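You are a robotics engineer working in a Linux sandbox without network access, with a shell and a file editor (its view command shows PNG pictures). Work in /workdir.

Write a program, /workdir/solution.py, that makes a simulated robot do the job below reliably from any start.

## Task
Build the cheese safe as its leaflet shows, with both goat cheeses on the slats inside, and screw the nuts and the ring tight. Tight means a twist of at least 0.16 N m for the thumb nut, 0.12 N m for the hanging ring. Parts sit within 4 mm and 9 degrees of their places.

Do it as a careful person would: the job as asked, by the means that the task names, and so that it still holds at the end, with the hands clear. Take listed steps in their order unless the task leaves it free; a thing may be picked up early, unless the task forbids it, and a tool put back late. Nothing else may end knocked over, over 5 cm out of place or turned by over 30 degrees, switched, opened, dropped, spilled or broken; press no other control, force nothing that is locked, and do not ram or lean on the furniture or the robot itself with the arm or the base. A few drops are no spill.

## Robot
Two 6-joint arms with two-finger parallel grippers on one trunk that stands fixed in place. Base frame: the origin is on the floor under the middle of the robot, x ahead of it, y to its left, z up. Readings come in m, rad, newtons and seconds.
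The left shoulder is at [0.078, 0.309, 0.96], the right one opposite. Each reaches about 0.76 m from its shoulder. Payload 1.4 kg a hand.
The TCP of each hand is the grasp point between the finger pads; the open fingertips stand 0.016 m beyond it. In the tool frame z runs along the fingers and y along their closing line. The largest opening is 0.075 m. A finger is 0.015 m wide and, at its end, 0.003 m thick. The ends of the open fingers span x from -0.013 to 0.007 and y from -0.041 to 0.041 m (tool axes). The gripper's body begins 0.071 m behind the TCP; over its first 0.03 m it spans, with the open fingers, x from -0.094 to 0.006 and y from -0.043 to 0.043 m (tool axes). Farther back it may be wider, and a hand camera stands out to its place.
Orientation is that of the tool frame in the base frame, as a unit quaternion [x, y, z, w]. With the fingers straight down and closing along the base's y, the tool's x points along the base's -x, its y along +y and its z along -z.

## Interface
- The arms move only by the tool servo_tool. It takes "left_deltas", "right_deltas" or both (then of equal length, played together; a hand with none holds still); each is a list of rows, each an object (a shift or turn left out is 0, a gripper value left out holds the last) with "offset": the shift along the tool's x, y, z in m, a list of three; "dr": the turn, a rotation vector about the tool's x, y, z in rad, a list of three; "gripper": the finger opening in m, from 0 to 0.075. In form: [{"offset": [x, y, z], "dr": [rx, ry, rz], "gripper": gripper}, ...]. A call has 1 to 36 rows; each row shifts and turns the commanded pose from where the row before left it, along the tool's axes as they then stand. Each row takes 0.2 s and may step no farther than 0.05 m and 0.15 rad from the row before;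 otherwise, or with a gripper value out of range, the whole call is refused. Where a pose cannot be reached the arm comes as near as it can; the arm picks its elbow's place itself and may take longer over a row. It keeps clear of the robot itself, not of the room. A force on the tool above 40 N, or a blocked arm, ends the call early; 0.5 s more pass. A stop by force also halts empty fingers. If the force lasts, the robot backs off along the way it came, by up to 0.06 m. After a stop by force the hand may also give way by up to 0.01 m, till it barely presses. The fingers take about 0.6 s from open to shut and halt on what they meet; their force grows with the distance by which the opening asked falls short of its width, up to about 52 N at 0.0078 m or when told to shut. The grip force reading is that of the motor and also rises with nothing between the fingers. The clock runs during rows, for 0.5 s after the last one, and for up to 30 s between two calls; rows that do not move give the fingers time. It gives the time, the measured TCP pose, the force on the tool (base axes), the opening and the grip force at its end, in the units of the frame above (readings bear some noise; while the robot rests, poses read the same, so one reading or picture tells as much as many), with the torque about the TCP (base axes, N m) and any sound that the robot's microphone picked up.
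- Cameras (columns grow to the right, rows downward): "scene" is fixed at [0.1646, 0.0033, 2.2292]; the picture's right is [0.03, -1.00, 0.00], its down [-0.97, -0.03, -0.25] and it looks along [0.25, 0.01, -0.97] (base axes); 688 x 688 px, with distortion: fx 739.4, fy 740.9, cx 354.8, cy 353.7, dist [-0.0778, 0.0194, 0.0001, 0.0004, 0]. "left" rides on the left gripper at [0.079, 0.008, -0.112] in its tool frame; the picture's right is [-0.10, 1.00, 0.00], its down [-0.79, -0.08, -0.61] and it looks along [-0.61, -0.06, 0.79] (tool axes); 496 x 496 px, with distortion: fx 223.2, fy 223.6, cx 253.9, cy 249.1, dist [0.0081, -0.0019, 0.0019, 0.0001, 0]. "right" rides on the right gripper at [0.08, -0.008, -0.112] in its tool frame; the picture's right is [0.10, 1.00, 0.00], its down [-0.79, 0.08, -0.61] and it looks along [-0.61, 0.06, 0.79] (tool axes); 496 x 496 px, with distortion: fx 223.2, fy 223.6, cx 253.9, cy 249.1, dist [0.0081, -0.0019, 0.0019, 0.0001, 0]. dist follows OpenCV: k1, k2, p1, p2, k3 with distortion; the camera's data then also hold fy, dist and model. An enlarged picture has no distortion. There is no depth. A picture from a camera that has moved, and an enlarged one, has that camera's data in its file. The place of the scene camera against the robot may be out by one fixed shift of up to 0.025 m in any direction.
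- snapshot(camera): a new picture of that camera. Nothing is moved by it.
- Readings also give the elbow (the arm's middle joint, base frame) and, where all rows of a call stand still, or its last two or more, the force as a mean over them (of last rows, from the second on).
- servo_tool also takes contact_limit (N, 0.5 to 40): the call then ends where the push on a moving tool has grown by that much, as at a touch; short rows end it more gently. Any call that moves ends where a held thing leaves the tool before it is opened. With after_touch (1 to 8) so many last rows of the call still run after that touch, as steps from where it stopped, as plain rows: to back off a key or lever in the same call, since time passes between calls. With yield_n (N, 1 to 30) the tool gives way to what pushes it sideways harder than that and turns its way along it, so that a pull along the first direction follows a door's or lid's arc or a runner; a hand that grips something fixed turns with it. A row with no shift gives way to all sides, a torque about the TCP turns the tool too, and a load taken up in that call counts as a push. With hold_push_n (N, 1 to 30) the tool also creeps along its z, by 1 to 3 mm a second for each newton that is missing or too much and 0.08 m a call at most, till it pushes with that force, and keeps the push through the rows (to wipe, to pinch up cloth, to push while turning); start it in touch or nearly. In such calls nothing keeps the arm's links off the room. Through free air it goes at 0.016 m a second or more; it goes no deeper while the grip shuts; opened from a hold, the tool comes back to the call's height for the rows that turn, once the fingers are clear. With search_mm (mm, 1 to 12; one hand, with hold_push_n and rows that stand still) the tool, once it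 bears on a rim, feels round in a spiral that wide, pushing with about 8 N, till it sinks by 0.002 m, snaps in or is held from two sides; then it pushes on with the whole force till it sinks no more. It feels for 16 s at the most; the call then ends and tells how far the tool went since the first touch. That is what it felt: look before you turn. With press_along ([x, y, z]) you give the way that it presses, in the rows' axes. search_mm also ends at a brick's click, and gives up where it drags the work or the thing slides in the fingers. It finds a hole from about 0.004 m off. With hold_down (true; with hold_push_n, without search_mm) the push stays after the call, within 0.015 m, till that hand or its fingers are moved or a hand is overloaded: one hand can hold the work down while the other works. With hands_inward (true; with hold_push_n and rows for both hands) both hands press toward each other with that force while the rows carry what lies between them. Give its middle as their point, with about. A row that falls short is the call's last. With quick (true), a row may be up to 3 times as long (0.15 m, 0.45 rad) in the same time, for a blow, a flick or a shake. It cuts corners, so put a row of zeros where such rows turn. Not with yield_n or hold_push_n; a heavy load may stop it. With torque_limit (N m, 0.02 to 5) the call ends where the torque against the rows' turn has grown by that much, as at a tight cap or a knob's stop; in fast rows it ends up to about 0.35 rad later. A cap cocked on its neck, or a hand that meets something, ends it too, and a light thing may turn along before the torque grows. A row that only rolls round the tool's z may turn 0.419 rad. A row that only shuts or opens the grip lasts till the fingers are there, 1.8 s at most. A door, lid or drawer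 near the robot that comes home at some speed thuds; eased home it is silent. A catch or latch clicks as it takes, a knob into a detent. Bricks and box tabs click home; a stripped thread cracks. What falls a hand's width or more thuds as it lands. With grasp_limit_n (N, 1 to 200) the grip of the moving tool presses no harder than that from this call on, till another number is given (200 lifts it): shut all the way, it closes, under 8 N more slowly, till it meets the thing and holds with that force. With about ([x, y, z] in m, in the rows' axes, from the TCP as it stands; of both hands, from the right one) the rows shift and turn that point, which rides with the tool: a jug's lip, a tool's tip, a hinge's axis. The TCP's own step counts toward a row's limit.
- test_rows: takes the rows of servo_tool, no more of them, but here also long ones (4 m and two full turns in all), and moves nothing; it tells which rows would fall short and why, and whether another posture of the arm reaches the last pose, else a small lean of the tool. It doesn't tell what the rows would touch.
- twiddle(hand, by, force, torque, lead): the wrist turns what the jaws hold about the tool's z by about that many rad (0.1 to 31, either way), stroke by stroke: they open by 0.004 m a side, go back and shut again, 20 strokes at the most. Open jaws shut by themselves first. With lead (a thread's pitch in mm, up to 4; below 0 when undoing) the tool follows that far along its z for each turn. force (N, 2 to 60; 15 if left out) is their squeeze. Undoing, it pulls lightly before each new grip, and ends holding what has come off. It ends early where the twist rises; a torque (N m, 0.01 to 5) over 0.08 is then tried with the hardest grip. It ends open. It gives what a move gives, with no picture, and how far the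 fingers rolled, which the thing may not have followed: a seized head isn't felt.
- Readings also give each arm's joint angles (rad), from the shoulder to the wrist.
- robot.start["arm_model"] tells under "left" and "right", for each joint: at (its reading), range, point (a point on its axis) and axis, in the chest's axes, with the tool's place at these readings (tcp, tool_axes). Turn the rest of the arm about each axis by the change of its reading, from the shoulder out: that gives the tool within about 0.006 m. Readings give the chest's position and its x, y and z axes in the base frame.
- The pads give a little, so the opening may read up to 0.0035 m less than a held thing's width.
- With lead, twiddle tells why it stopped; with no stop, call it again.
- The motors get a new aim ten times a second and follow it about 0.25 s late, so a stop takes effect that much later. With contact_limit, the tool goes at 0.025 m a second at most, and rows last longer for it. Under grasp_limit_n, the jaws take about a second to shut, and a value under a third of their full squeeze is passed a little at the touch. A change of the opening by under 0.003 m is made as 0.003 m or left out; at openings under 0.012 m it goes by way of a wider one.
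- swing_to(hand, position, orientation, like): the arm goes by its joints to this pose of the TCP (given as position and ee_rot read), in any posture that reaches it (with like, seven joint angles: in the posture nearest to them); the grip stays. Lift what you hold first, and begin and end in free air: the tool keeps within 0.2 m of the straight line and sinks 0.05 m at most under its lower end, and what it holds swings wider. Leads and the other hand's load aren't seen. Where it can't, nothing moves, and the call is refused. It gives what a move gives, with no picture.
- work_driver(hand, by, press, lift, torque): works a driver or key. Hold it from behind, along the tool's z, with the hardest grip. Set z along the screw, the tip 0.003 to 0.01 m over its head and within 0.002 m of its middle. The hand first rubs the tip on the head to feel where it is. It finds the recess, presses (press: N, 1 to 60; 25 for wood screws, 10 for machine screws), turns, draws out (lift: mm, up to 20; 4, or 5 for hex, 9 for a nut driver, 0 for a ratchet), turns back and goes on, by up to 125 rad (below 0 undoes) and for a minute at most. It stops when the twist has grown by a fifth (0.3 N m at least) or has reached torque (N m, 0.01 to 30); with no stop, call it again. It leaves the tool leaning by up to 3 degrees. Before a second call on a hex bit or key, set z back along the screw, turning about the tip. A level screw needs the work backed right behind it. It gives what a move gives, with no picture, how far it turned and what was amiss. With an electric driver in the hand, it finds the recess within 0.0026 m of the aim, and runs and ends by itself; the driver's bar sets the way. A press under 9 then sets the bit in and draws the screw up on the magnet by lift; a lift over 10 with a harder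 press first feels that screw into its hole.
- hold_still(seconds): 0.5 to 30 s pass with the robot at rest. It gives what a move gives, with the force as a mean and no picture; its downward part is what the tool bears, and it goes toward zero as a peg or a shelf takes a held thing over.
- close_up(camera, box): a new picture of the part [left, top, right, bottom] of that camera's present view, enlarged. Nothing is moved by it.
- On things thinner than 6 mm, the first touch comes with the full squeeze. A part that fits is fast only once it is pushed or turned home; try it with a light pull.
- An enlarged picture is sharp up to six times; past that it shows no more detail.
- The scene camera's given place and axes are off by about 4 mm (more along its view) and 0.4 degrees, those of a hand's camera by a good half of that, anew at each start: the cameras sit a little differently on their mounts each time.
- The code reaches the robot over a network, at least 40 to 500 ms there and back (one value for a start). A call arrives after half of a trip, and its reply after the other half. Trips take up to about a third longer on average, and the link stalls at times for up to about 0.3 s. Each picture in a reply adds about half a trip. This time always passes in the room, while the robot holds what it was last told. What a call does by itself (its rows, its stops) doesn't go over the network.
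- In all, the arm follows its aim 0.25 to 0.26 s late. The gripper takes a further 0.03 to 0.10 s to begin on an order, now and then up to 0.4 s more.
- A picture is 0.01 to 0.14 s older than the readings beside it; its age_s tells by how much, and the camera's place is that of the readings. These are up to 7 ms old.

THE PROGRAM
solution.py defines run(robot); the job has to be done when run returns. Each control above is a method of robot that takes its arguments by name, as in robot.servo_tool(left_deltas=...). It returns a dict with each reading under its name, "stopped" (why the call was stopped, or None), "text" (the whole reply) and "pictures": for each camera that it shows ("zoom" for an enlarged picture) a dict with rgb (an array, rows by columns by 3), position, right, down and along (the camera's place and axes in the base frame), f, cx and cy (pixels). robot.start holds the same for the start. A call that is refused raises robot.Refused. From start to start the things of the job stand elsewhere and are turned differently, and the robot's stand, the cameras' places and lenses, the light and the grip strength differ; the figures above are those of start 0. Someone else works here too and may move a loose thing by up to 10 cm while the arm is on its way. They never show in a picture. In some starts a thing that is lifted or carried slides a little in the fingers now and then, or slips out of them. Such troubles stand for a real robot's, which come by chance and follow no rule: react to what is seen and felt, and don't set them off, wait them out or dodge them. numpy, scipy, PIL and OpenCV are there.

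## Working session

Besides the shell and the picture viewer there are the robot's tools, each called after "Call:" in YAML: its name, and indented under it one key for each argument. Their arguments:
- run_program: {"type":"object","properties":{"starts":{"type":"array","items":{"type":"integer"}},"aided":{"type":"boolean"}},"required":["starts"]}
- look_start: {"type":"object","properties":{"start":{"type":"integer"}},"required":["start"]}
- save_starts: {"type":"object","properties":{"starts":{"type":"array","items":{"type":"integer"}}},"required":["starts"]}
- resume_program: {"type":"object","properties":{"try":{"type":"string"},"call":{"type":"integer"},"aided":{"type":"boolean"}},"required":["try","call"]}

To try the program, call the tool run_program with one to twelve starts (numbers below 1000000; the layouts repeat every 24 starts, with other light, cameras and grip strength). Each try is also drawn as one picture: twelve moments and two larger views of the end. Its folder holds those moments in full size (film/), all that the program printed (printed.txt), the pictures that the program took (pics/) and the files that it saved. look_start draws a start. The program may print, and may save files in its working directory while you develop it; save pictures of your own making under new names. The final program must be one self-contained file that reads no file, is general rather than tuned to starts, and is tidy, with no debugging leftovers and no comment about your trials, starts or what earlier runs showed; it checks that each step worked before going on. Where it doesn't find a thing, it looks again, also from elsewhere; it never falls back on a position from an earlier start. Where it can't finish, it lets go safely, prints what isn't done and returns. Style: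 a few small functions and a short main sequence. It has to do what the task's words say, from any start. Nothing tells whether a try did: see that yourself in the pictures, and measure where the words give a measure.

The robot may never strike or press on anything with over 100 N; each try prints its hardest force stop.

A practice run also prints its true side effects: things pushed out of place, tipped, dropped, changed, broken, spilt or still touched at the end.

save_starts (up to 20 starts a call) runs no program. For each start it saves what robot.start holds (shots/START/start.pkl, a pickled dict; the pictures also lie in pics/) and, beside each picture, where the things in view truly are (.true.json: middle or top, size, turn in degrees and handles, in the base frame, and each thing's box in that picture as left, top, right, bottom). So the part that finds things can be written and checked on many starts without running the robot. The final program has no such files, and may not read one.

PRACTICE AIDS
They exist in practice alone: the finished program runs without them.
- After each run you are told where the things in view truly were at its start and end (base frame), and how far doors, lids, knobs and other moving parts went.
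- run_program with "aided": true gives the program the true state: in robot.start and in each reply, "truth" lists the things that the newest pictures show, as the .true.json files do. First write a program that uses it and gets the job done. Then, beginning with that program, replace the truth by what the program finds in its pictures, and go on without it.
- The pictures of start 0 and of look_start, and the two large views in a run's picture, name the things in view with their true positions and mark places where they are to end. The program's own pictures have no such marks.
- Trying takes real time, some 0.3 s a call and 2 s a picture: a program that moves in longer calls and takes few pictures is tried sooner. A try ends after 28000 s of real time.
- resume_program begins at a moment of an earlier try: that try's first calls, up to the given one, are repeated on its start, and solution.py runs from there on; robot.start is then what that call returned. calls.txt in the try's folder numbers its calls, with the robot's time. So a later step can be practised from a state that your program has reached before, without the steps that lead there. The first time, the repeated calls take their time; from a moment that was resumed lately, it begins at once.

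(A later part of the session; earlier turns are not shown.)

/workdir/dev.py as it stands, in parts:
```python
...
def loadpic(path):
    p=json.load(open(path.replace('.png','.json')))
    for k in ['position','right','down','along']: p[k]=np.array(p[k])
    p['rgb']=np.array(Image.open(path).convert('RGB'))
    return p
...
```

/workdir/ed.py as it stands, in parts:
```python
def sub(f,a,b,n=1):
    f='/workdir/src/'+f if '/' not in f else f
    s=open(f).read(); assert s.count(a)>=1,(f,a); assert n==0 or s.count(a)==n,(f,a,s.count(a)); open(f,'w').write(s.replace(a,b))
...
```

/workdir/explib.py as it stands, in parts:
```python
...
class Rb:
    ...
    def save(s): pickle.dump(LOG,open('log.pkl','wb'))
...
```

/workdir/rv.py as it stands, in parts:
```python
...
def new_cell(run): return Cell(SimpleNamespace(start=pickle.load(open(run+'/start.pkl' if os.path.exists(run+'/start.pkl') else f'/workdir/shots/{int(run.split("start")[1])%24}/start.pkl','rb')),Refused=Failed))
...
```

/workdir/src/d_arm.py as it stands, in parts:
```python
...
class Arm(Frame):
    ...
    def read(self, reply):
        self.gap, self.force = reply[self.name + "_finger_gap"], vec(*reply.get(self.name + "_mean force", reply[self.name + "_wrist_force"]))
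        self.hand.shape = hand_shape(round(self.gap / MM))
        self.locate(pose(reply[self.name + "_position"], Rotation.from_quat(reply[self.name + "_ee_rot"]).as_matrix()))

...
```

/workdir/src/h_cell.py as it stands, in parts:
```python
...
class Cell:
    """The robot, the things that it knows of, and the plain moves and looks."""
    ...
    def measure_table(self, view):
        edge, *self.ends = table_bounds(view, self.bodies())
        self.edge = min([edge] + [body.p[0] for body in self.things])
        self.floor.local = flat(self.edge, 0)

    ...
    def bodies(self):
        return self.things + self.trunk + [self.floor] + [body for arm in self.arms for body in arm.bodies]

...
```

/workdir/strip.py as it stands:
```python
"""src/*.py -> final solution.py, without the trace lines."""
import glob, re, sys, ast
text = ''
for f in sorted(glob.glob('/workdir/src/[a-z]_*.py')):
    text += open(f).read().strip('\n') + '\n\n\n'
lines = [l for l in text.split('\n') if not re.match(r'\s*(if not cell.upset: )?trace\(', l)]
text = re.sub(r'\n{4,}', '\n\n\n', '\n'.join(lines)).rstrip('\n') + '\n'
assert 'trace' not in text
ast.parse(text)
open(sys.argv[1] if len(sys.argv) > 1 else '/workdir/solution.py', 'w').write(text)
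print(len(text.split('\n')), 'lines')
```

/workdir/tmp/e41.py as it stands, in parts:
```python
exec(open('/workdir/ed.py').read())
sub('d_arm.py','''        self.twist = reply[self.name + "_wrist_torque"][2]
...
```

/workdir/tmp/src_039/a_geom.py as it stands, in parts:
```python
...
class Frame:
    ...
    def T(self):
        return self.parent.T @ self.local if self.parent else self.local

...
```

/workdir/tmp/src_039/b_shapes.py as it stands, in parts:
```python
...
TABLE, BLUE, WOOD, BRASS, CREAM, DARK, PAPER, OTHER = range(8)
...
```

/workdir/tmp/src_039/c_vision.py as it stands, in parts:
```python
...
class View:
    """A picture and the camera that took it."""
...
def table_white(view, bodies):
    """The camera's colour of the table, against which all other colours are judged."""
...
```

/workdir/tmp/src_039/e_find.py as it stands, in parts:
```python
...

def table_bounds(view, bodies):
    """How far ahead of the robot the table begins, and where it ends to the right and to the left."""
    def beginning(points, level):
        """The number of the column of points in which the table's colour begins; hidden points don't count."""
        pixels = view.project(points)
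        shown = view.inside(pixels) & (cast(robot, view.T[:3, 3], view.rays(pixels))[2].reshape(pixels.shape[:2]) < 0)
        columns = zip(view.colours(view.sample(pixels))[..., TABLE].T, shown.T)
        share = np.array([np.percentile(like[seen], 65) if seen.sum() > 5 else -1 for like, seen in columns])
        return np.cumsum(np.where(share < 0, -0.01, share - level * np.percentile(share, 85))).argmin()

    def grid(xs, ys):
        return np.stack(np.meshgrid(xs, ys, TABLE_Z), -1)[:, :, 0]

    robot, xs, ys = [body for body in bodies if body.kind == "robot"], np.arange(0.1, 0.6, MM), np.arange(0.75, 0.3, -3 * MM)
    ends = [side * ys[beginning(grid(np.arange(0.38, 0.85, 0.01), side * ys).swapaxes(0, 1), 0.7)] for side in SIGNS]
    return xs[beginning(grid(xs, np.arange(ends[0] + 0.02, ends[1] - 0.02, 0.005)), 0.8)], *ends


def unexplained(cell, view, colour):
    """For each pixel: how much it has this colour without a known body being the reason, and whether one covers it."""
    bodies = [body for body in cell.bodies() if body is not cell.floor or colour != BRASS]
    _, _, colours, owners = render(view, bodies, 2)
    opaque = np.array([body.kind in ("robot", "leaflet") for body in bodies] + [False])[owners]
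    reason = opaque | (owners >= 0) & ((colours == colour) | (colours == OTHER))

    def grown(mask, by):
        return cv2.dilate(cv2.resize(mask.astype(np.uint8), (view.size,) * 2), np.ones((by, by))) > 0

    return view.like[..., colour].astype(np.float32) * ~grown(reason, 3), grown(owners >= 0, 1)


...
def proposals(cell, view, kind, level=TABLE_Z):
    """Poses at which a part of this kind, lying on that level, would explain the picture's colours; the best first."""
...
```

View /workdir/tmp/ends039.png

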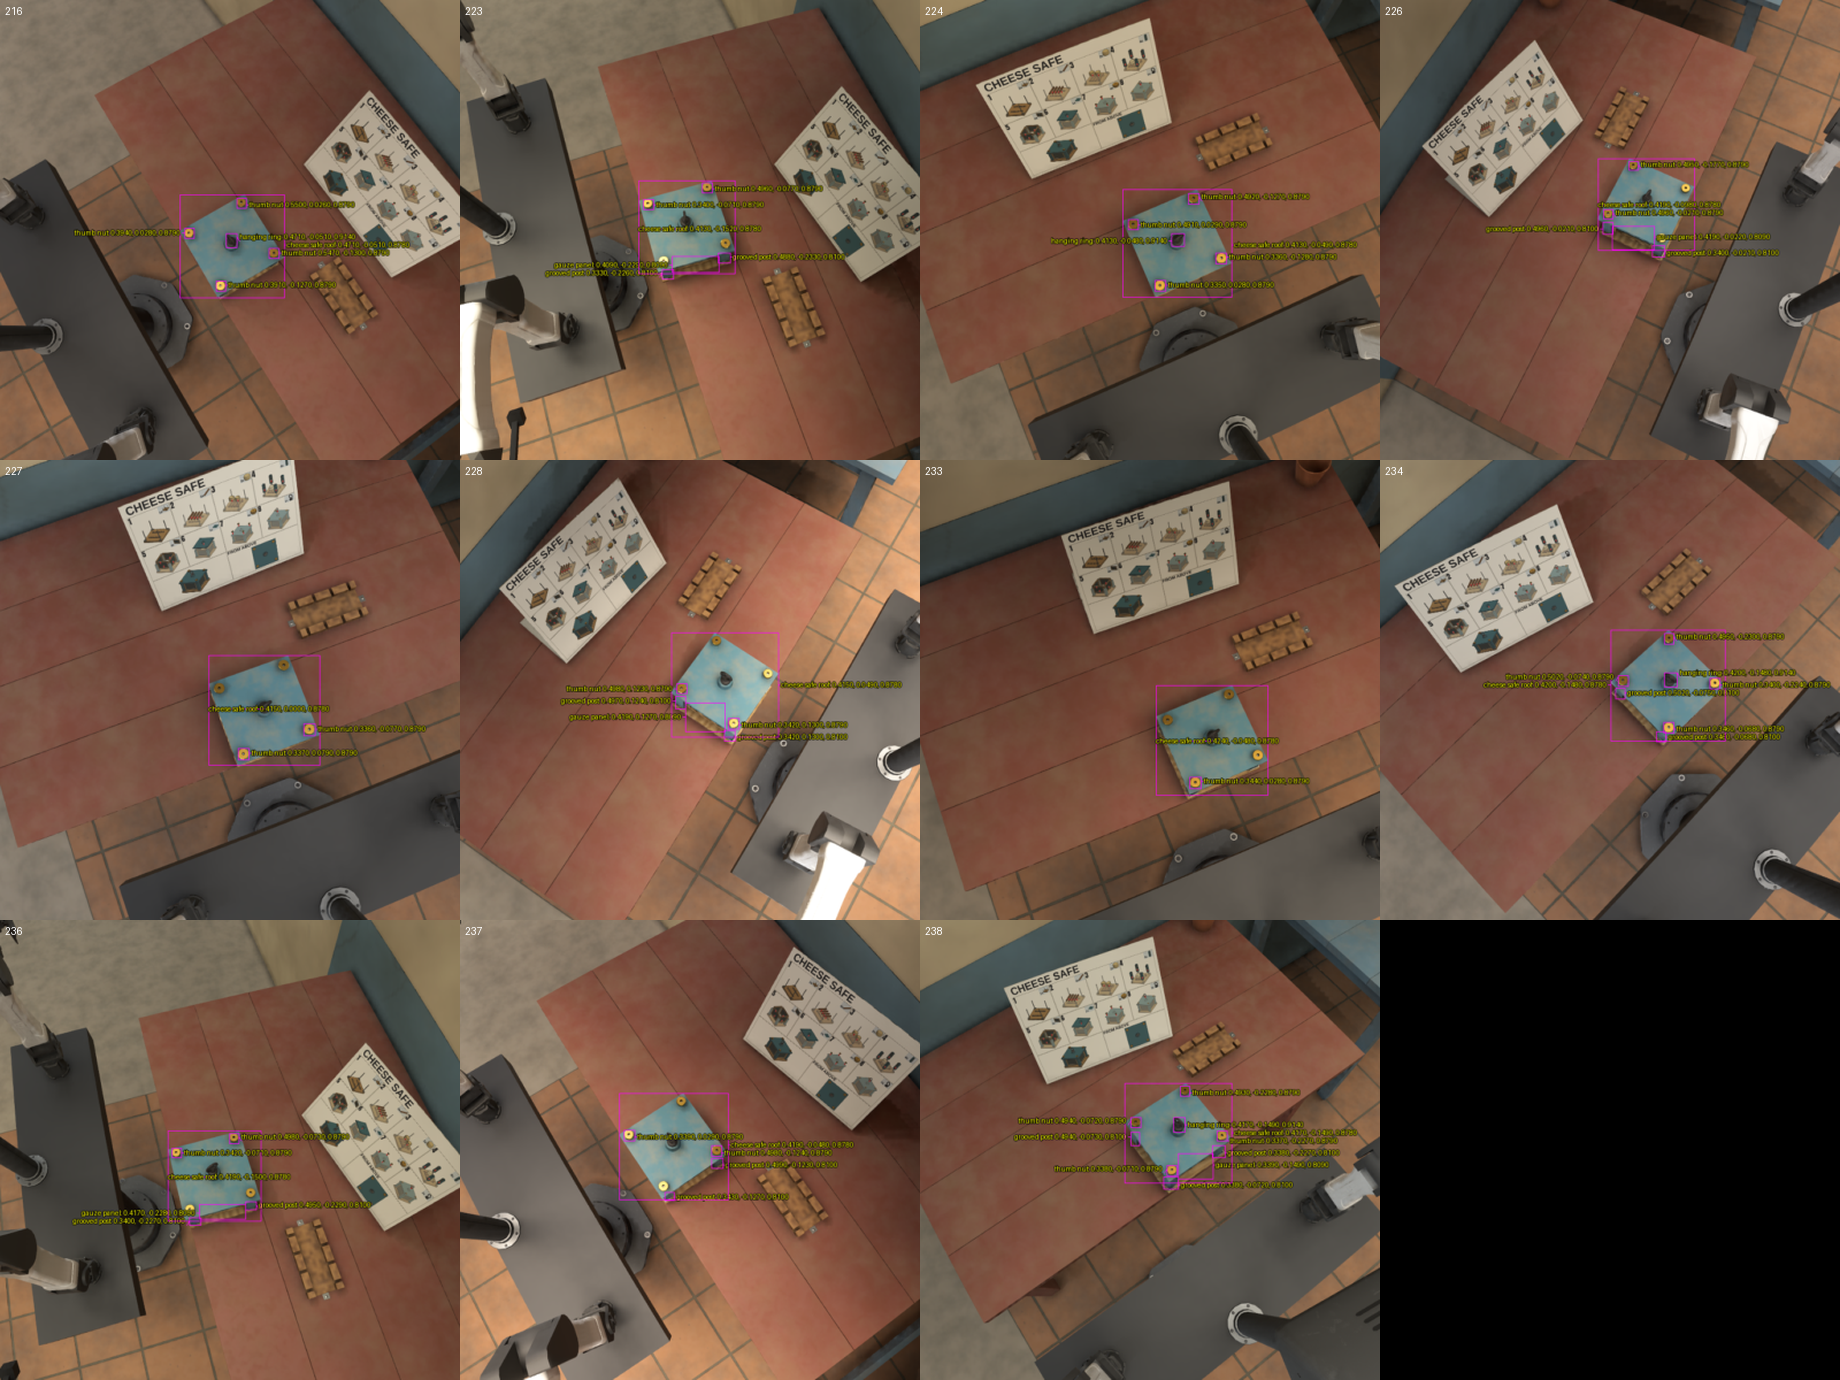

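```bash
cd /workdir; cat src/i_survey.py; cat rv.py | head -70
```

```text
# ---------------------------------------------------------------- taking stock

TABLE_CORNERS = np.array([(x, y, TABLE_Z) for x in (0.15, 1.0) for y in (-0.7, 0.65)])


def missing(cell):
    return [body for body in cell.stock if body not in cell.things]


def find_safe(cell):
    """Checks that the safe stands where it stood, and looks for it round that place if it does not."""
    view = cell.scene.zoom(carry(cell.base.T, cell.base.shape.corners * 1.2), 0.17)
    cell.belief.loosen(cell.base, on_table(3, 1.5) * (1, 1, 0, 0, 0, 1))
    if not cell.settle([view], cell.safe, together=True):
        view = cell.scene.zoom(carry(cell.base.T, cell.base.shape.corners * (2.2, 2.2, 1)))
        guesses = [shifted(cell.base.T, (x, y, 0)) for x, y in itertools.product((-0.06, 0, 0.06), repeat=2)]
        if not cell.relocate([view], cell.safe, guesses, on_table(25, 10)):
            raise Failed("the safe is not found")


def ways_to_lie(part, place, level):
    return [flat(*place[:2], yaw_of(part.T) + yaw * DEG, level) @ rest for rest, step, span in LOOKS[part.kind][1] for yaw in range(0, span, max(step, 45))]


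def find_on_table(cell):
    find(cell, cell.scene.zoom(TABLE_CORNERS), missing(cell), 1.08)


def try_guesses(cell, part, points, guesses, doubt):
    """A missing part joins the known ones if it fits the scene round these points from one of the guesses."""
    cell.things.append(part)
    if not cell.relocate([cell.scene.zoom(points, 0.17)], [part], guesses, doubt):
        cell.things.remove(part)


def find_in_rack(cell):
    """Looks for missing panels in the rack's slots, where they may lean."""
    for panel in [part for part in missing(cell) if part.kind == "panel" and part.seat is None]:
        guesses = [slot @ turn(lean * DEG * EX) for slot in cell.slots for lean in (0, 7, -7)]
        try_guesses(cell, panel, [carry(slot, panel.shape.corners) for slot in cell.slots], guesses, spread((8, 1, 1), (3, 1, 2)))


def find_on_safe(cell):
    """Looks for the parts that were last on the safe or over it: near that place, at several levels and turned about."""
    for part in missing(cell):
        if part.kind in SEATS and over_safe(cell, part, 0.12):
            below = part.p + vec(0, 0, 0.02) + 0.01 * np.array([*CORNERS, 0 * EZ])
            levels = {round(point[2] - cast(cell.things, point, -EZ[None])[0][0], 2) for point in below}
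            guesses = [part.T] + [T for level in levels for T in ways_to_lie(part, part.p, level)]
            try_guesses(cell, part, part.p + 0.09 * np.array(CORNERS), guesses, spread((12, 12, 4), (5, 5, 12)))


def find_all_over_safe(cell):
    """Looks for small parts on the safe's deck, on its slats and on its roof."""
    for level in (20, 38.3, 132) if cell.base in cell.things else ():
        if small := [part for part in missing(cell) if part.kind in KNURL and part.seat is None]:
            find(cell, cell.scene.zoom(carry(cell.base.T, WHOLE_SAFE.corners)), small, level=cell.base.p[2] + level * MM)


def inspect(cell, part):
    """Finds out by a look from the side how a part lies that has turned up. Tells whether it is there at all."""
    middle, cameras = carry(part.T, part.shape.middle), [cell.scene]
    points = middle + (part.shape.reach + 0.01) * unit(RANDOM.normal(size=(30, 3)) * (1, 1, 0.5))
    for arm in sorted(cell.arms, key=lambda arm: -arm.side * middle[1]):
        posture = None if arm.held else viewpoint(cell, arm, np.maximum(points, (-9, -9, middle[2])), 0.18 + part.shape.reach, middle - cell.scene.p)
        if posture is not None and len(cameras) == 1:
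            cell.travel(arm, posture)
            cameras.insert(0, arm.camera)
    views, part.merit = [camera.zoom(points, 0.17 if camera is cell.scene else 0.3) for camera in cameras], 0
    if cell.settle(views, [part]) and part.merit > 1.45 and part.kind != "nut":
        return True
    guesses = [part.T] + ways_to_lie(part, middle, TABLE_Z + max(table_gaps(part.shape, part.T), 0))
    return cell.relocate(views, [part], guesses, spread((6, 6, 2), (4, 4, 15)), least=1.22)


def look_round(cell, arm, spot, rise=0.1):
    """A wide look at a spot of the table with a hand's camera: it tells the arm's errors and shows hidden parts."""
    posture = viewpoint(cell, arm, spot + 0.08 * np.array(CORNERS) + rise * EZ, 0.3, lowest=0.22)
    if posture is None:
        return
    cell.travel(arm, posture)
    view, bodies = arm.camera.zoom(spot, 1.0), cell.bodies()
    if arm.camera.white is None:
        arm.camera.white = table_white(view, bodies)
    subjects = [body for body in cell.things if in_view(view, body) and body.kind != "leaflet"]
    if subjects and cell.settle([view], subjects, together=True):
        for post in cell.loose("post"):
            read_grooves(cell.belief, view, post, bodies)
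        find(cell, view, missing(cell))


def search(cell):
    """Looks for missing parts with the hands' cameras: where they last were, then all over the table."""
    wanted = [body for body in missing(cell) if body.kind != "leaflet"]
    spots = [body.p * (1, 1, 0) for body in wanted if body.p.any()]
    spots += [vec(cell.edge + x, y, 0) for y in (-0.1, 0.1, -0.3, 0.3, -0.52, 0.5) for x in (0.06, 0.26, 0.44)]
    for spot in spots:
        if any(body not in cell.things for body in wanted) and not any(arm.held for arm in cell.arms):
            look_round(cell, cell.arms[int(spot[1] < 0)], spot + TABLE_Z * EZ, 0.03)


def find_missing(cell):
    """Tries one way after another to find what is missing, and inspects each loose part that turns up."""
    for way in (find_in_rack, find_on_table, find_on_safe, find_all_over_safe, search):
        if wanted := missing(cell):
            way(cell)
        for part in [part for part in wanted if part in cell.things and part.kind in SEATS and seat_of(cell, part) is None]:
            if not inspect(cell, part):
                cell.things.remove(part)
        for arm in cell.arms:
            cell.park(arm)


def unfinished(cell):
    """The parts that are in no hand and belong to a step which is not done."""
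    return [part for part in cell.things if part.kind in undone(cell) and part.parent not in cell.arms and not part.tight]


def seems_in_place(cell, part):
    """Whether the scene camera shows a part where it was; of one that the robot hides, nothing else is known."""
    points, robot = carry(part.T, part.shape.skin), [body for body in cell.bodies() if body.kind == "robot"]
    hidden = (cast(robot, cell.scene.p, unit(points - cell.scene.p))[2] >= 0).mean() > 0.3
    return part.merit and (hidden or cell.settle([cell.scene.zoom(carry(part.T, part.shape.corners), 0.17)], [part]))


def take_stock(cell):
    """With the arms out of the way, checks that each thing is in its place and finds those that are not."""
    for arm in cell.arms:
        cell.park(arm)
    if cell.base not in cell.things:
        return
    find_safe(cell)
    for part in unfinished(cell):
        if not seems_in_place(cell, part):
            cell.things.remove(part)
            trace("gone", part.kind, part.p * 1e3)
    find_missing(cell)
    cell.things += [part for part in missing(cell) if part.seat is not None]
    for part in unfinished(cell):
        part.merit = 2.0
        note_seated(cell, part)


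def first_survey(cell):
    """Finds all things in the scene picture, and checks them with the hands' cameras."""
    for arm in cell.arms:
        cell.park(arm)
    view = cell.scene.zoom(TABLE_CORNERS)
    cell.scene.white = table_white(view, cell.bodies())
    cell.measure_table(view)
    find(cell, view, missing(cell))
    for arm in cell.arms:
        for ahead, aside in ((0.25, 0.1), (0.15, 0.35), (0.2, -0.05)):
            look_round(cell, arm, vec(cell.edge + ahead, aside * arm.side, TABLE_Z))
        cell.park(arm)
    cell.measure_table(view)
    find_missing(cell)
    if not (cell.loose("base") and cell.loose("rack")):
        raise Failed("the base or the rack is not found")
    cell.unpack_rack()
    return True


# offline access to a run: exec(open('/workdir/rv.py').read()); cell,views,subjects=reopen(run,n)
exec(open('/workdir/dev.py').read()); _t=trace; exec(open('/workdir/devhead.py').read()); trace=_t
def new_cell(run): return Cell(SimpleNamespace(start=pickle.load(open(run+'/start.pkl' if os.path.exists(run+'/start.pkl') else f'/workdir/shots/{int(run.split("start")[1])%24}/start.pkl','rb')),Refused=Failed))
def picfile(run,n):
    run=run if run.startswith('/') else f'/workdir/runs/{run}'
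    calls=[int(l.split()[0]) for l in open(f'{run}/calls.txt') if 'close_up' in l]
    pics=sorted(glob.glob(f'{run}/pics/*_zoom.png'),key=lambda f:int(os.path.basename(f).split('_')[0]))
    return dict(zip(calls[::-1],pics[::-1]))[n]
def reopen(run,n):
    run=glob.glob(f'/workdir/runs/{run}')[0]; cell=new_cell(run)
    if os.path.exists(f'{run}/dbg/pre{n}.pkl'):
        st,names,subs=pickle.load(open(f'{run}/dbg/pre{n}.pkl','rb')); load_state(cell,st)
        cams={c.name:c for c in [cell.scene]+[a.camera for a in cell.arms]}
        views=[View(loadpic(picfile(run,n-len(names)+1+k)),cams[c]) for k,c in enumerate(names)]
        return cell,views,[cell.belief.frames[k] for k in subs]
    load_state(cell,pickle.load(open(f'{run}/dbg/step{n}.pkl','rb'))); return cell,None,None
```

```bash
cd /workdir; export OMP_NUM_THREADS=1 OPENBLAS_NUM_THREADS=1; grep -n "def colours" -B22 -A22 src/c_vision.py; grep -n "def table_white" -A16 src/*.py; cat dev.py | head -30; python3 -c "
from PIL import Image
a=Image.open('runs/039_start217/pics/004_zoom.png').convert('RGB'); b=Image.open('runs/039_start217/pics/000_left.png').convert('RGB').resize(a.size); print(a.size)
M=Image.new('RGB',(a.width*2,a.height)); M.paste(a,(0,0)); M.paste(b,(a.width,0)); M.save('tmp/a.png')"
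```

```text
38-        if self.dist is not None and len(xy):
39-            xy = cv2.undistortPoints(xy[:, None], np.eye(3), np.array(self.dist, float))[:, 0]
40-        return unit(np.c_[xy, np.ones(len(xy))] @ self.T[:3, :3].T)
41-
42-    def on_level(self, pixels, z):
43-        origin, rays = self.T[:3, 3], self.rays(pixels)
44-        return origin + rays * (z - origin[2]) / np.minimum(rays[:, 2:], -1e-3)
45-
46-    def scale(self, point):
47-        """Pixels to a metre at this point."""
48-        return self.focal[0] / max(np.linalg.norm(point - self.T[:3, 3]), 0.08)
49-
50-    def inside(self, pixels, margin=0):
51-        return ((pixels > margin) & (pixels < self.size - 1 - margin)).all(-1)
52-
53-    def sample(self, pixels):
54-        return cv2.remap(self.smooth, pixels.astype(np.float32), None, cv2.INTER_LINEAR, borderMode=cv2.BORDER_REPLICATE)
55-
56-    @functools.cached_property
57-    def like(self):
58-        return self.colours(self.smooth)
59-
60:    def colours(self, rgb):
61-        """For each pixel, how much it looks like each of the known colours."""
62-        r, g, b = np.moveaxis(np.log(rgb + 2.0) - self.camera.white, -1, 0)
63-        seen = np.stack([r - g, b - g, (r + g + b) / 3], -1).astype(np.float32)
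64-        far = (((seen[..., None, :] - COLOUR_MIDDLE) / COLOUR_SPREAD) ** 2).sum(-1)
65-        like = (1 + far / 8) ** -4
66-        return like / like.sum(-1, keepdims=True) @ ALIKE
67-
68-
69-def camera_pose(picture):
70-    R = np.array([picture["right"], picture["down"], picture["along"]]).T
71-    return pose(picture["position"], Rotation.from_matrix(R).as_matrix())
72-
73-
74-class Camera(Frame):
75-    """The scene camera, or one that rides on an arm."""
76-
77-    def __init__(self, robot, name, arm=None):
78-        picture = robot.start["pictures"][name]
79-        self.nominal = (inverse(arm.reading) if arm else np.eye(4)) @ camera_pose(picture)
80-        super().__init__(self.nominal, arm)
81-        self.robot, self.name, self.white = robot, name, None
82-        self.whole = View(picture, self)
src/c_vision.py:234:def table_white(view, bodies):
src/c_vision.py-235-    """The camera's colour of the table, against which all other colours are judged."""
src/c_vision.py-236-    pixels, depth, colours, _ = render(view, bodies, view.size / 60)
src/c_vision.py-237-    spots = view.on_level(pixels, TABLE_Z).reshape(*depth.shape, 3)
src/c_vision.py-238-    near = (colours == TABLE) & (np.abs(spots[..., :2] - (0.6, 0)) < (0.25, 0.55)).all(-1)
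src/c_vision.py-239-    seen = np.log(view.sample(pixels)[near] + 2)
src/c_vision.py-240-    reddest = seen[:, 0] - seen[:, 1] + 0.5 * (seen[:, 2] - seen[:, 1])
src/c_vision.py-241-    return np.median(seen[reddest > np.percentile(reddest, 80) - 0.12], 0)
src/c_vision.py-242-
src/c_vision.py-243-
src/c_vision.py-244-def coloured_points(view, bodies, targets):
src/c_vision.py-245-    """Points on and round the targets, but not at their very outline: their expected colours, and which are on the targets."""
src/c_vision.py-246-    corners = np.clip(view.project(np.vstack([carry(body.T, body.shape.corners) for body in targets])), 0, view.size)
src/c_vision.py-247-    step = max(np.sqrt(np.prod(np.ptp(corners, axis=0))) / 45, 2)
src/c_vision.py-248-    pixels, depth, colours, owners = render(view, bodies, step, corners.min(0) - 5 * step, corners.max(0) + 5 * step)
src/c_vision.py-249-    wanted = np.isin(owners, [bodies.index(body) for body in targets])
src/c_vision.py-250-    if not wanted.any():
import json, pickle, glob, sys, os, time
TRACE=[]
def trace(*a): TRACE.append(a)
for _f in sorted(glob.glob('/workdir/src/[a-y]_*.py')): exec(compile(open(_f).read(),_f,'exec'))
from PIL import Image
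np.set_printoptions(precision=4,suppress=True,linewidth=160)
def loadpic(path):
    p=json.load(open(path.replace('.png','.json')))
    for k in ['position','right','down','along']: p[k]=np.array(p[k])
    p['rgb']=np.array(Image.open(path).convert('RGB'))
    return p
KIND={'grooved post':'post','gauze panel':'panel','oak slat':'slat','small goat cheese':'cheese','cheese safe roof':'roof','thumb nut':'nut'}
def truth_bodies(things):
    out=[]
    for t in things:
        k=KIND.get(t['name'])
        if k: out.append(Body(k,flat(*t['centre'][:2],t['yaw']*DEG+(np.pi/2 if k=='slat' else 0),t['foot_top_z'][0])))
    return out
def overlay(view,bodies,pairs=None,k=1,allb=None,mask=False):
    im=cv2.resize(np.ascontiguousarray(view.rgb),None,fx=k,fy=k,interpolation=cv2.INTER_CUBIC)
    def px(u): return tuple(int(v) for v in ((u+0.5)*k-0.5)*16)
    if mask:
        o=render(view,allb or bodies,2)[3]; m=np.array([b.kind in('robot','rack') for b in (allb or bodies)]+[False])[o]
        cs=cv2.findContours(cv2.resize(m.astype(np.uint8),im.shape[:2]),cv2.RETR_LIST,cv2.CHAIN_APPROX_NONE)[0]; cv2.drawContours(im,cs,-1,(255,255,0),1)
    for b in bodies:
        if b.kind=='robot' or not len(b.shape.marks): continue
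        n,pix,nor,s=visible_marks(view,b,allb or bodies)
        for u,nn in zip(pix,nor):
            t=np.array([nn[1],-nn[0]])*2/k
            cv2.line(im,px(u-t),px(u+t),(0,255,0),1,cv2.LINE_AA,4)
(688, 688)
```

View /workdir/tmp/a.png

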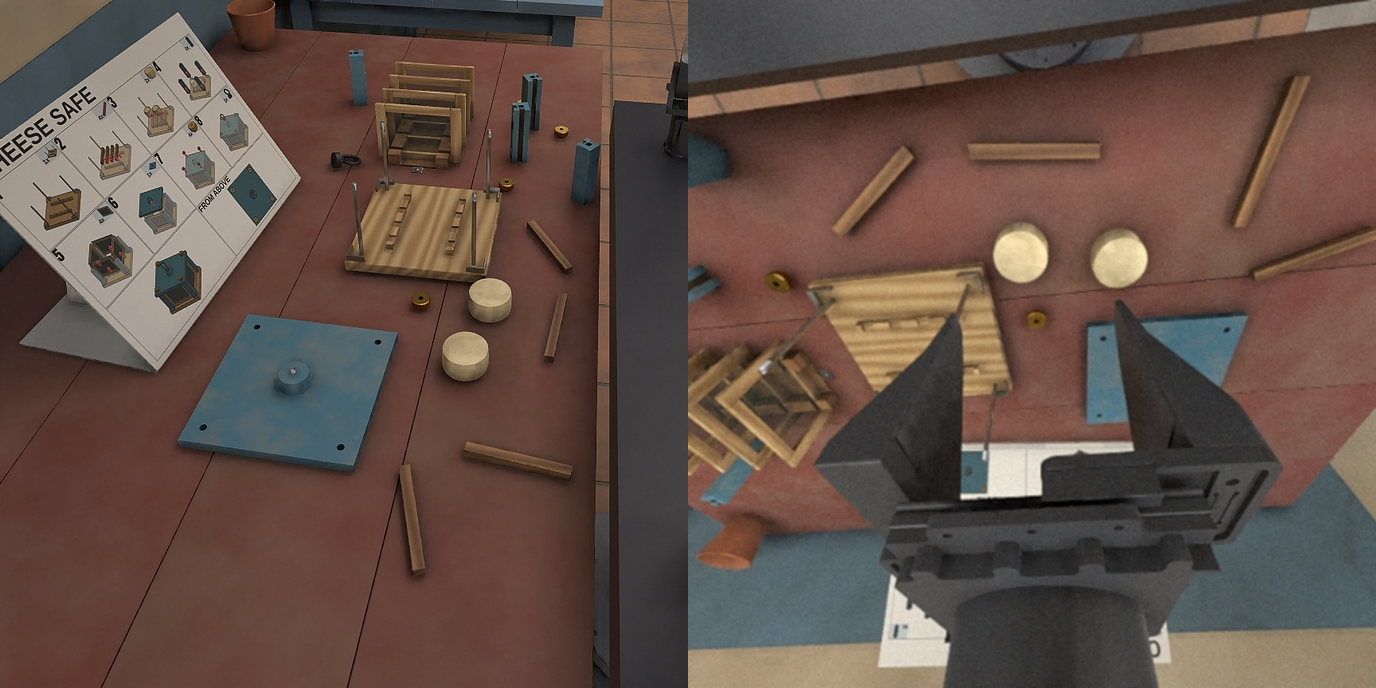

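```bash
cd /workdir; export OMP_NUM_THREADS=1 OPENBLAS_NUM_THREADS=1; grep -n "def measure_table" -A14 src/h_cell.py; grep -n "def bodies" -A8 src/h_cell.py; grep -n "edge" src/*.py | grep -v "edges\|\"\"\"" | cut -c1-190; ls shots | head -40 | tr '\n' ' '; cat > tmp/t217.py <<'E'
exec(open('/workdir/rv.py').read())
run='/workdir/runs/039_start217'
cell=new_cell(run)
view=View(loadpic(run+'/pics/004_zoom.png'),cell.scene)
print('scene',cell.scene.p, view.T[:3,3])
cell.scene.white=table_white(view,[b for b in cell.bodies() if b.kind!='robot'])
print(cell.scene.white)
print(table_bounds(view,[]) if 0 else '')
E
timeout 60 python3 tmp/t217.py
```

```text
21:    def measure_table(self, view):
22-        edge, *self.ends = table_bounds(view, self.bodies())
23-        self.edge = min([edge] + [body.p[0] for body in self.things])
24-        self.floor.local = flat(self.edge, 0)
25-
26-    def inset(self, points):
27-        """How far these points lie inside the table's outline."""
28-        return np.min([points[..., 0] - self.edge, points[..., 1] - self.ends[0], self.ends[1] - points[..., 1]], 0)
29-
30-    @property
31-    def safe(self):
32-        return [self.base] + [body for body in self.things if body.seat is not None]
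33-
34-    @property
35-    def slots(self):
41:    def bodies(self):
42-        return self.things + self.trunk + [self.floor] + [body for arm in self.arms for body in arm.bodies]
43-
44-    def obstacles(self, arm):
45-        return [body for body in self.things if body is not arm.held] + self.trunk + self.other(arm).bodies
46-
47-    def loose(self, kind):
48-        return [body for body in self.things if body.kind == kind and body.seat is None]
49-
src/c_vision.py:90:        box = [int(edge) for edge in (*(middle - half), *(middle + half))]
src/e_find.py:98:        if score > 0.22 and len(kept) < 12 and new and cell.edge - 0.06 < T[0, 3] < 1.05:
src/h_cell.py:16:        self.edge, self.ends, self.upset = 0.0, (-1.0, 1.0), False
src/h_cell.py:22:        edge, *self.ends = table_bounds(view, self.bodies())
src/h_cell.py:23:        self.edge = min([edge] + [body.p[0] for body in self.things])
src/h_cell.py:24:        self.floor.local = flat(self.edge, 0)
src/h_cell.py:28:        return np.min([points[..., 0] - self.edge, points[..., 1] - self.ends[0], self.ends[1] - points[..., 1]], 0)
src/i_survey.py:96:    spots += [vec(cell.edge + x, y, 0) for y in (-0.1, 0.1, -0.3, 0.3, -0.52, 0.5) for x in (0.06, 0.26, 0.44)]
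src/i_survey.py:154:            look_round(cell, arm, vec(cell.edge + ahead, aside * arm.side, TABLE_Z))
src/k_base.py:6:    return flat(max(cell.edge + 0.097, min(cell.base.p[0], 0.41)), np.clip(y, -0.22, 0.12), yaw - wrap(yaw, np.pi))
src/m_fetch.py:52:            if (spot.rough + last.rough).min() == np.inf or end[0, 3] < cell.edge + 0.025 or min(gaps(*sweep, others).min() for sweep in swept) < 4 * MM:
0 1 10 11 12 13 14 145 146 147 148 149 15 150 152 154 157 158 159 16 160 17 18 19 2 20 21 22 23 3 4 5 6 7 8 9 scene [-0.  -0.4  2.2] [-0.  -0.4  2.2]
[4.6 4.1 4. ]
```

Call:
save_starts:
  starts: [217]

```text
shots/217: start.pkl, pics/000_scene.true.json, pics/000_right.true.json, pics/000_left.true.json
```

```bash
cd /workdir; export OMP_NUM_THREADS=1 OPENBLAS_NUM_THREADS=1; sed -n 1,20p src/h_cell.py; grep -n "def park" -A14 src/h_cell.py; grep -n "floor\|FLOOR" src/b_shapes.py; cat > tmp/t217.py <<'E'
exec(open('/workdir/rv.py').read())
np.set_printoptions(precision=3,suppress=True,linewidth=160)
run='/workdir/runs/039_start217'
cell=Cell(SimpleNamespace(start=pickle.load(open('/workdir/shots/217/start.pkl','rb')),Refused=Failed))
view=View(loadpic(run+'/pics/004_zoom.png'),cell.scene)
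print('scene',cell.scene.p)
arms=[b for a in cell.arms for b in a.bodies]
cell.bodies=lambda: cell.things+cell.trunk+[cell.floor]
cell.scene.white=table_white(view,cell.bodies())
print(cell.scene.white)
print(table_bounds(view,cell.bodies()))
cell.measure_table(view)
for s,T in proposals(cell,view,'slat'): print(round(s,2),T[:3,3])
L=view.like
im=np.hstack([view.rgb,(np.stack([L[...,TABLE],L[...,WOOD],L[...,BLUE]],-1)*255).astype(np.uint8)])
Image.fromarray(im).save('tmp/a.png')
E
timeout 60 python3 tmp/t217.py
```

```text
# ---------------------------------------------------------------- the robot at its table

STOCK = dict(leaflet=1, roof=1, base=1, rack=1, post=4, cheese=2, slat=4, nut=4, ring=1)


class Cell:
    """The robot, the things that it knows of, and the plain moves and looks."""

    def __init__(self, robot):
        self.robot, self.belief, self.things, self.kept_free = robot, Belief(), [], []
        self.arms = [Arm(robot, name, self.belief) for name in ("left", "right")]
        self.scene = self.belief.add(Camera(robot, "scene"), spread(15, 0.35))
        self.trunk, self.floor = [Body("robot", np.eye(4), shape=shape) for shape in TRUNK], Body("room", flat(0, 0), shape=FLOOR)
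        self.stock = [self.belief.add(Body(kind, np.eye(4)), spread(1, 1)) for kind, count in STOCK.items() for _ in range(count)]
        self.base = next(body for body in self.stock if body.kind == "base")
        self.edge, self.ends, self.upset = 0.0, (-1.0, 1.0), False
        for arm in self.arms:
            arm.park = min((arm.park + (more * arm.side, 0, 0, 0, 0, 0) for more in (0, 0.3, 0.6)), key=lambda q: hides(arm, q, self.scene))
        self.troubles = (Failed, robot.Refused, ValueError, LookupError, cv2.error)

111:    def park(self, arm):
112-        """Takes the arm out of the way; a hand that holds something stays over the table."""
113-        aside = arm.tool(np.r_[0.2 * arm.side, arm.q[1:]])
114-        goals = [arm.posture(shifted(aside, rise * EZ)) for rise in (0, 0.06, 0.12)] if arm.held else [arm.park] * (not arm.parked)
115-        for goal in goals:
116-            if leeway(goal) > 0 and (way := route(self, arm, goal)) is not None:
117-                return self.move(arm, way)
118-
119-    def make_room(self, arm, tools):
120-        """Sends the other arm away if it is near the hand at any of these poses."""
121-        if clearance(arm, arm.posture(np.array(tools)), self.other(arm).bodies, hand_shape(75)).min() < FAR - MM:
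122-            self.park(self.other(arm))
123-
124-    def jostle(self, *bodies):
125-        """Allows for what carrying or touching may have done to these bodies."""
263:FLOOR = block_shape((-1000, -2000, -5), (5, 2000, 0.1), 1.0)
scene [0.226 0.651 1.443]
[4.599 4.176 4.029]
(np.float64(0.5200000000000004), np.float64(-0.75), np.float64(0.44399999999999973))
0.37 [ 0.533 -0.468  0.74 ]
0.33 [ 0.561 -0.528  0.74 ]
0.32 [ 0.524 -0.563  0.74 ]
0.3 [ 0.526 -0.41   0.74 ]
0.29 [ 0.523 -0.634  0.74 ]
0.28 [ 0.525 -0.642  0.74 ]
0.28 [ 0.542 -0.647  0.74 ]
0.27 [ 0.523 -0.578  0.74 ]
0.25 [ 0.53  -0.609  0.74 ]
0.25 [ 0.528 -0.511  0.74 ]
0.23 [ 0.545 -0.591  0.74 ]
```

View /workdir/tmp/a.png

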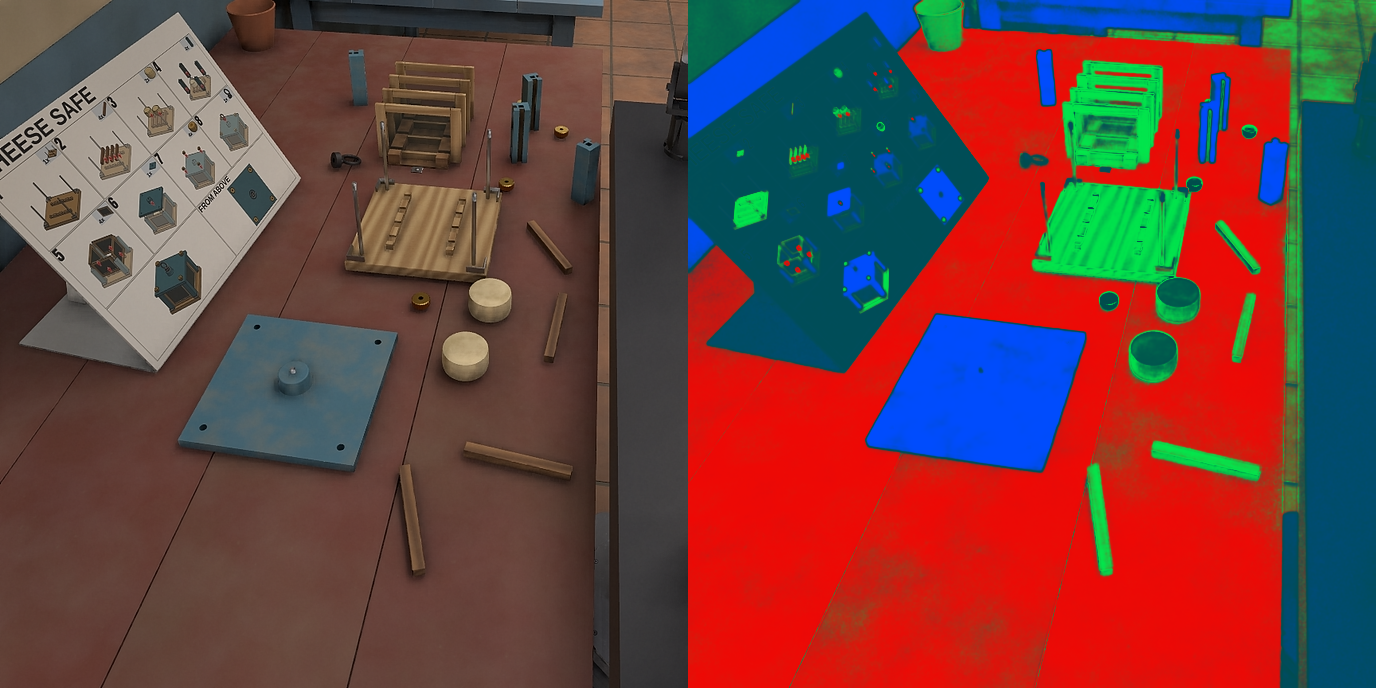

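```bash
cd /workdir; export OMP_NUM_THREADS=1 OPENBLAS_NUM_THREADS=1; cp -r src tmp/src_039b; cp solution.py tmp/solution_039.py; cp src/e_find.py tmp/e_old.py
python3 - <<'E'
exec(open('/workdir/ed.py').read())
sub('e_find.py','''        """The number of the column of points in which the table's colour begins; hidden points don't count."""''','''        """The number of the column of points in which the first wide stretch of the table's colour begins; hidden points don't count."""''')
sub('e_find.py','''        return np.cumsum(np.where(share < 0, -0.01, share - level * np.percentile(share, 85))).argmin()
''','''        total = np.cumsum(np.where(share < 0, -0.01, share - level * np.percentile(share, 85)))
        begun = np.maximum.accumulate(total - np.minimum.accumulate(total)) > 10
        return total[~begun].argmin()
''')
E
cat > tmp/tedge.py <<'E'
exec(open('/workdir/rv.py').read())
new=table_bounds
s=open('/workdir/tmp/e_old.py').read(); exec(s[s.index('def table_bounds'):s.index('def unexplained')]); old=table_bounds
runs=sorted(glob.glob('/workdir/runs/0[23][0-9]_start*'))[::-1]
runs=[r for r in runs if os.path.basename(r)[:3] in ('039','038','037','033','032','030','026')]
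t0=time.time()
for run in runs[int(sys.argv[1])::2]:
    if time.time()-t0>50: break
    try:
        st=pickle.load(open('/workdir/shots/217/start.pkl','rb')); st['pictures']['scene']=loadpic(run+'/pics/000_scene.png')
        cell=Cell(SimpleNamespace(start=st,Refused=Failed))
        f=sorted(glob.glob(run+'/pics/*_zoom.png'),key=lambda f:int(os.path.basename(f).split('_')[0]))[0]
        view=View(loadpic(f),cell.scene); B=cell.trunk+[cell.floor]
        cell.scene.white=table_white(view,B)
        a,b=np.round(old(view,B),3),np.round(new(view,B),3)
        print(os.path.basename(run),a,'same' if (a==b).all() else ('DIFF',b),flush=True)
    except Exception as e: print(run,'ERR',e)
E
(timeout 80 python3 tmp/tedge.py 0 > tmp/e0.txt 2>&1 & timeout 80 python3 tmp/tedge.py 1 > tmp/e1.txt 2>&1; wait); cat tmp/e0.txt tmp/e1.txt | sort | cut -c1-120
```

```text
026_start72 [ 0.4 -0.7  0.6] same
026_start73 [ 0.2 -0.8  0.5] same
026_start74 [ 0.4 -0.7  0.7] same
026_start77 [ 0.4 -0.8  0.6] same
026_start81 [ 0.3 -0.8  0.6] same
026_start87 [ 0.3 -0.8  0.5] same
026_start88 [ 0.3 -0.7  0.6] same
026_start95 [ 0.2 -0.8  0.5] same
030_start100 [ 0.3 -0.8  0.6] same
030_start104 [ 0.3 -0.7  0.6] same
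030_start106 [ 0.3 -0.8  0.6] same
030_start107 [ 0.3 -0.7  0.7] same
030_start109 [ 0.3 -0.6  0.6] same
030_start110 [ 0.3 -0.8  0.6] same
030_start114 [ 0.3 -0.8  0.5] same
030_start119 [ 0.2 -0.8  0.5] same
032_start128 [ 0.3 -0.7  0.6] same
032_start129 [ 0.3 -0.8  0.5] same
032_start130 [ 0.3 -0.8  0.6] same
032_start133 [ 0.3 -0.8  0.6] same
032_start139 [ 0.4 -0.7  0.7] same
032_start140 [ 0.3 -0.8  0.6] same
032_start142 [ 0.3 -0.8  0.5] same
032_start143 [ 0.2 -0.8  0.5] same
033_start144 [ 0.4 -0.7  0.6] same
033_start151 [ 0.3 -0.8  0.5] same
033_start153 [ 0.3 -0.8  0.6] same
033_start155 [ 0.3 -0.7  0.7] same
033_start156 [ 0.3 -0.6  0.7] same
033_start164 [ 0.3 -0.8  0.5] same
033_start165 [ 0.3 -0.6  0.7] same
033_start167 [ 0.1 -0.8  0.5] same
037_start161 [ 0.3 -0.7  0.6] same
037_start162 [ 0.3 -0.8  0.5] same
037_start163 [ 0.4 -0.7  0.7] same
037_start166 [ 0.3 -0.8  0.5] same
037_start168 [ 0.4 -0.7  0.6] same
037_start169 [ 0.2 -0.8  0.5] same
037_start174 [ 0.4 -0.8  0.6] same
037_start175 [ 0.3 -0.7  0.6] same
037_start177 [ 0.3 -0.8  0.6] same
037_start180 [ 0.3 -0.6  0.7] same
037_start188 [ 0.3 -0.8  0.5] same
037_start191 [ 0.2 -0.8  0.5] same
038_start194 [ 0.4 -0.6  0.7] same
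038_start195 [ 0.3 -0.8  0.6] same
038_start196 [ 0.3 -0.7  0.6] same
038_start197 [ 0.4 -0.8  0.6] same
038_start198 [ 0.4 -0.8  0.6] same
038_start201 [ 0.3 -0.8  0.6] same
038_start205 [ 0.3 -0.8  0.6] same
038_start206 [ 0.3 -0.8  0.6] same
038_start207 [ 0.3 -0.8  0.5] same
038_start208 [ 0.3 -0.7  0.6] same
038_start211 [ 0.4 -0.7  0.7] same
038_start215 [ 0.2 -0.8  0.5] same
039_start216 [ 0.4 -0.8  0.6] same
039_start217 [ 0.5 -0.8  0.4] ('DIFF', array([ 0.2, -0.8,  0.4]))
039_start223 [ 0.3 -0.8  0.5] same
039_start224 [ 0.3 -0.7  0.7] same
039_start226 [ 0.3 -0.8  0.6] same
039_start227 [ 0.3 -0.7  0.7] same
039_start228 [ 0.3 -0.6  0.7] same
039_start233 [ 0.3 -0.8  0.6] same
039_start234 [ 0.3 -0.8  0.5] same
039_start236 [ 0.3 -0.8  0.5] same
039_start237 [ 0.3 -0.7  0.6] same
039_start238 [ 0.3 -0.8  0.5] same
```

```bash
cd /workdir; python3 strip.py; diff tmp/solution_039.py solution.py; python3 -c "import solution; print('ok')"; for d in runs/039_*; do echo $d $(stat -c %y $d/pics/000_scene.png | cut -c12-19) $(stat -c %y $d/film.png | cut -c12-19) $(stat -c %y $d/solution.py | cut -c12-19) $(stat -c %w $d | cut -c12-19); done
```

```text
2491 lines
972c972
<         """The number of the column of points in which the table's colour begins; hidden points don't count."""
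---
>         """The number of the column of points in which the first wide stretch of the table's colour begins; hidden points don't count."""
977c977,979
<         return np.cumsum(np.where(share < 0, -0.01, share - level * np.percentile(share, 85))).argmin()
---
>         total = np.cumsum(np.where(share < 0, -0.01, share - level * np.percentile(share, 85)))
>         begun = np.maximum.accumulate(total - np.minimum.accumulate(total)) > 10
>         return total[~begun].argmin()
ok
runs/039_start216 00:00:00 00:00:00 12:07:43 12:07:42
runs/039_start217 00:00:00 00:00:00 12:08:34 12:08:34
runs/039_start223 00:00:00 00:00:00 12:08:09 12:08:09
runs/039_start224 00:00:00 00:00:00 12:08:07 12:08:07
runs/039_start226 00:00:00 00:00:00 12:08:10 12:08:10
runs/039_start227 00:00:00 00:00:00 12:08:30 12:08:30
runs/039_start228 00:00:00 00:00:00 12:08:35 12:08:35
runs/039_start233 00:00:00 00:00:00 12:07:43 12:07:43
runs/039_start234 00:00:00 00:00:00 12:08:35 12:08:35
runs/039_start236 00:00:00 00:00:00 12:07:42 12:07:42
runs/039_start237 00:00:00 00:00:00 12:08:11 12:08:11
runs/039_start238 00:00:00 00:00:00 12:07:43 12:07:43
```

```bash
cd /workdir; cp solution.py tmp/solution_final.py; cat src/z_main.py; cat devhead.py | head -60; cat build.sh
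```

```text
def run(robot):
    cell = Cell(robot)
    try:
        persist(cell, first_survey, tries=3)
        lay_out(cell)
        persist(cell, build)
        print("The cheese safe is built.")
    except Failed as trouble:
        print(f"Giving up: {trouble}. Not done: {', '.join(undone(cell))}.")
    stand_clear(cell)
import pickle, time, os, sys, traceback
np.set_printoptions(precision=1, suppress=True, linewidth=170)
class Counted:
    def __init__(s, robot, n=0): s.r, s.n, s.t, s.truth = robot, n, 0, None; s.start, s.Refused = robot.start, robot.Refused
    def __getattr__(s, name):
        def call(**k):
            r = getattr(s.r, name)(**k); s.n += 1; s.t = r.get('time_s', s.t); s.last = r
            if r.get('truth'): s.truth = r['truth']
            return r
        return call
DEV = SimpleNamespace(robot=None, t0=time.time(), log=None, cell=None)
def dev_overlay(view, bodies, allb):
    im = np.ascontiguousarray(view.rgb).copy()
    for b in bodies:
        if not len(b.shape.marks) or not in_view(view, b): continue
        n, pix, nor, s = visible_marks(view, b, allb)
        for u, nn in zip(pix, nor):
            t = np.array([nn[1], -nn[0]]) * 1.5
            cv2.line(im, tuple(int(v * 16) for v in u - t), tuple(int(v * 16) for v in u + t), (0, 255, 0), 1, cv2.LINE_AA, 4)
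    return im
def dump_state(cell):
    fr = cell.belief.frames; num = lambda f: None if f is None else fr.index(f)
    return dict(P=cell.belief.P.copy(), edge=cell.edge, ends=cell.ends, things=[num(b) for b in cell.things], kept=[b.T for b in cell.kept_free],
        frames=[dict(local=f.local, parent=num(f.parent), kind=getattr(f, 'kind', None), held=num(getattr(f, 'held', None)), nominal=getattr(f, 'nominal', None),
                     **{k: getattr(f, k) for k in ('seat', 'merit', 'grooves', 'white', 'errors', 'read_q', 'reading', 'aim', 'gap', 'width', 'force', 'tight', 'turns', 'mishaps') if hasattr(f, k)}) for f in fr])
def load_state(cell, st):
    B = cell.belief
    while len(B.frames) < len(st['frames']):
        cell.stock.append(B.add(Body('panel', np.eye(4)), spread(1, 1)))
        for b in cell.stock:
            if b.kind == 'rack': b.shape = EMPTY_RACK
    fr = B.frames; get = lambda k: None if k is None else fr[k]
    if len(st['P']) != len(B.P):
        F = []
        for f, d in zip(fr, st['frames']):
            if isinstance(f, Arm):
                M = np.r_[np.eye(24), -f.shoulder_terms[:, :24]]; d['errors'] = M @ d['errors']; F.append(M)
            else: F.append(np.eye(6))
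        F = block_diag(*F); st['P'] = F @ st['P'] @ F.T
    B.P = st['P'].copy(); cell.floor.local = flat(st['edge'], 0); cell.edge = st['edge']; cell.ends = st.get('ends', (-.7, .5)); cell.things = [fr[k] for k in st['things']]
    cell.kept_free = [Body('room', T, shape=KEPT_FREE) for T in st['kept']]
    for f, d in zip(fr, st['frames']):
        vars(f).update({k: v for k, v in d.items() if k not in ('parent', 'held', 'kind', 'nominal')}); f.parent = get(d['parent'])
        if isinstance(f, Camera): f.nominal = d['nominal']
        if isinstance(f, Arm):
            f.held = get(d['held']); f.terms = f.error_terms(f.read_q); f.hand.shape = hand_shape(round(f.gap / MM)); f.nudge(0)
def trace(tag, *a):
    if DEV.robot is None: return
    n = DEV.robot.n
    if DEV.log is None: DEV.log = open('log.txt', 'w'); os.makedirs('dbg', exist_ok=True)
    def fmt(x): return '%.3g' % x if isinstance(x, (float, np.floating)) else str(x)
    if tag == 'sent':
        rows, r = a
        a = [f"{arm.name[0]}{len(o)} F{np.round(arm.force).astype(int)} g{arm.gap*1e3:.1f}" for arm, o in rows.items()] + [r['stopped'] or '']
        extra = [l for l in r['text'].split('\n') if 'sound' in l.lower() or 'hear' in l.lower() or 'micro' in l.lower() or 'reach' in l.lower()]
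        a += extra
    if tag == 'before':
        pickle.dump((dump_state(a[0]), [v.camera.name for v in a[1]], [a[0].belief.frames.index(b) for b in a[2]]), open(f'dbg/pre{n}.pkl', 'wb')); return
    if tag == 'look':
        cell, views, subjects, scores, widen = a; allb = cell.bodies()
#!/bin/bash
# build.sh devmain.py  -> development solution.py
cd /workdir; cat src/[a-y]_*.py devhead.py "$@" > solution.py; python3 -m py_compile solution.py && echo built
```

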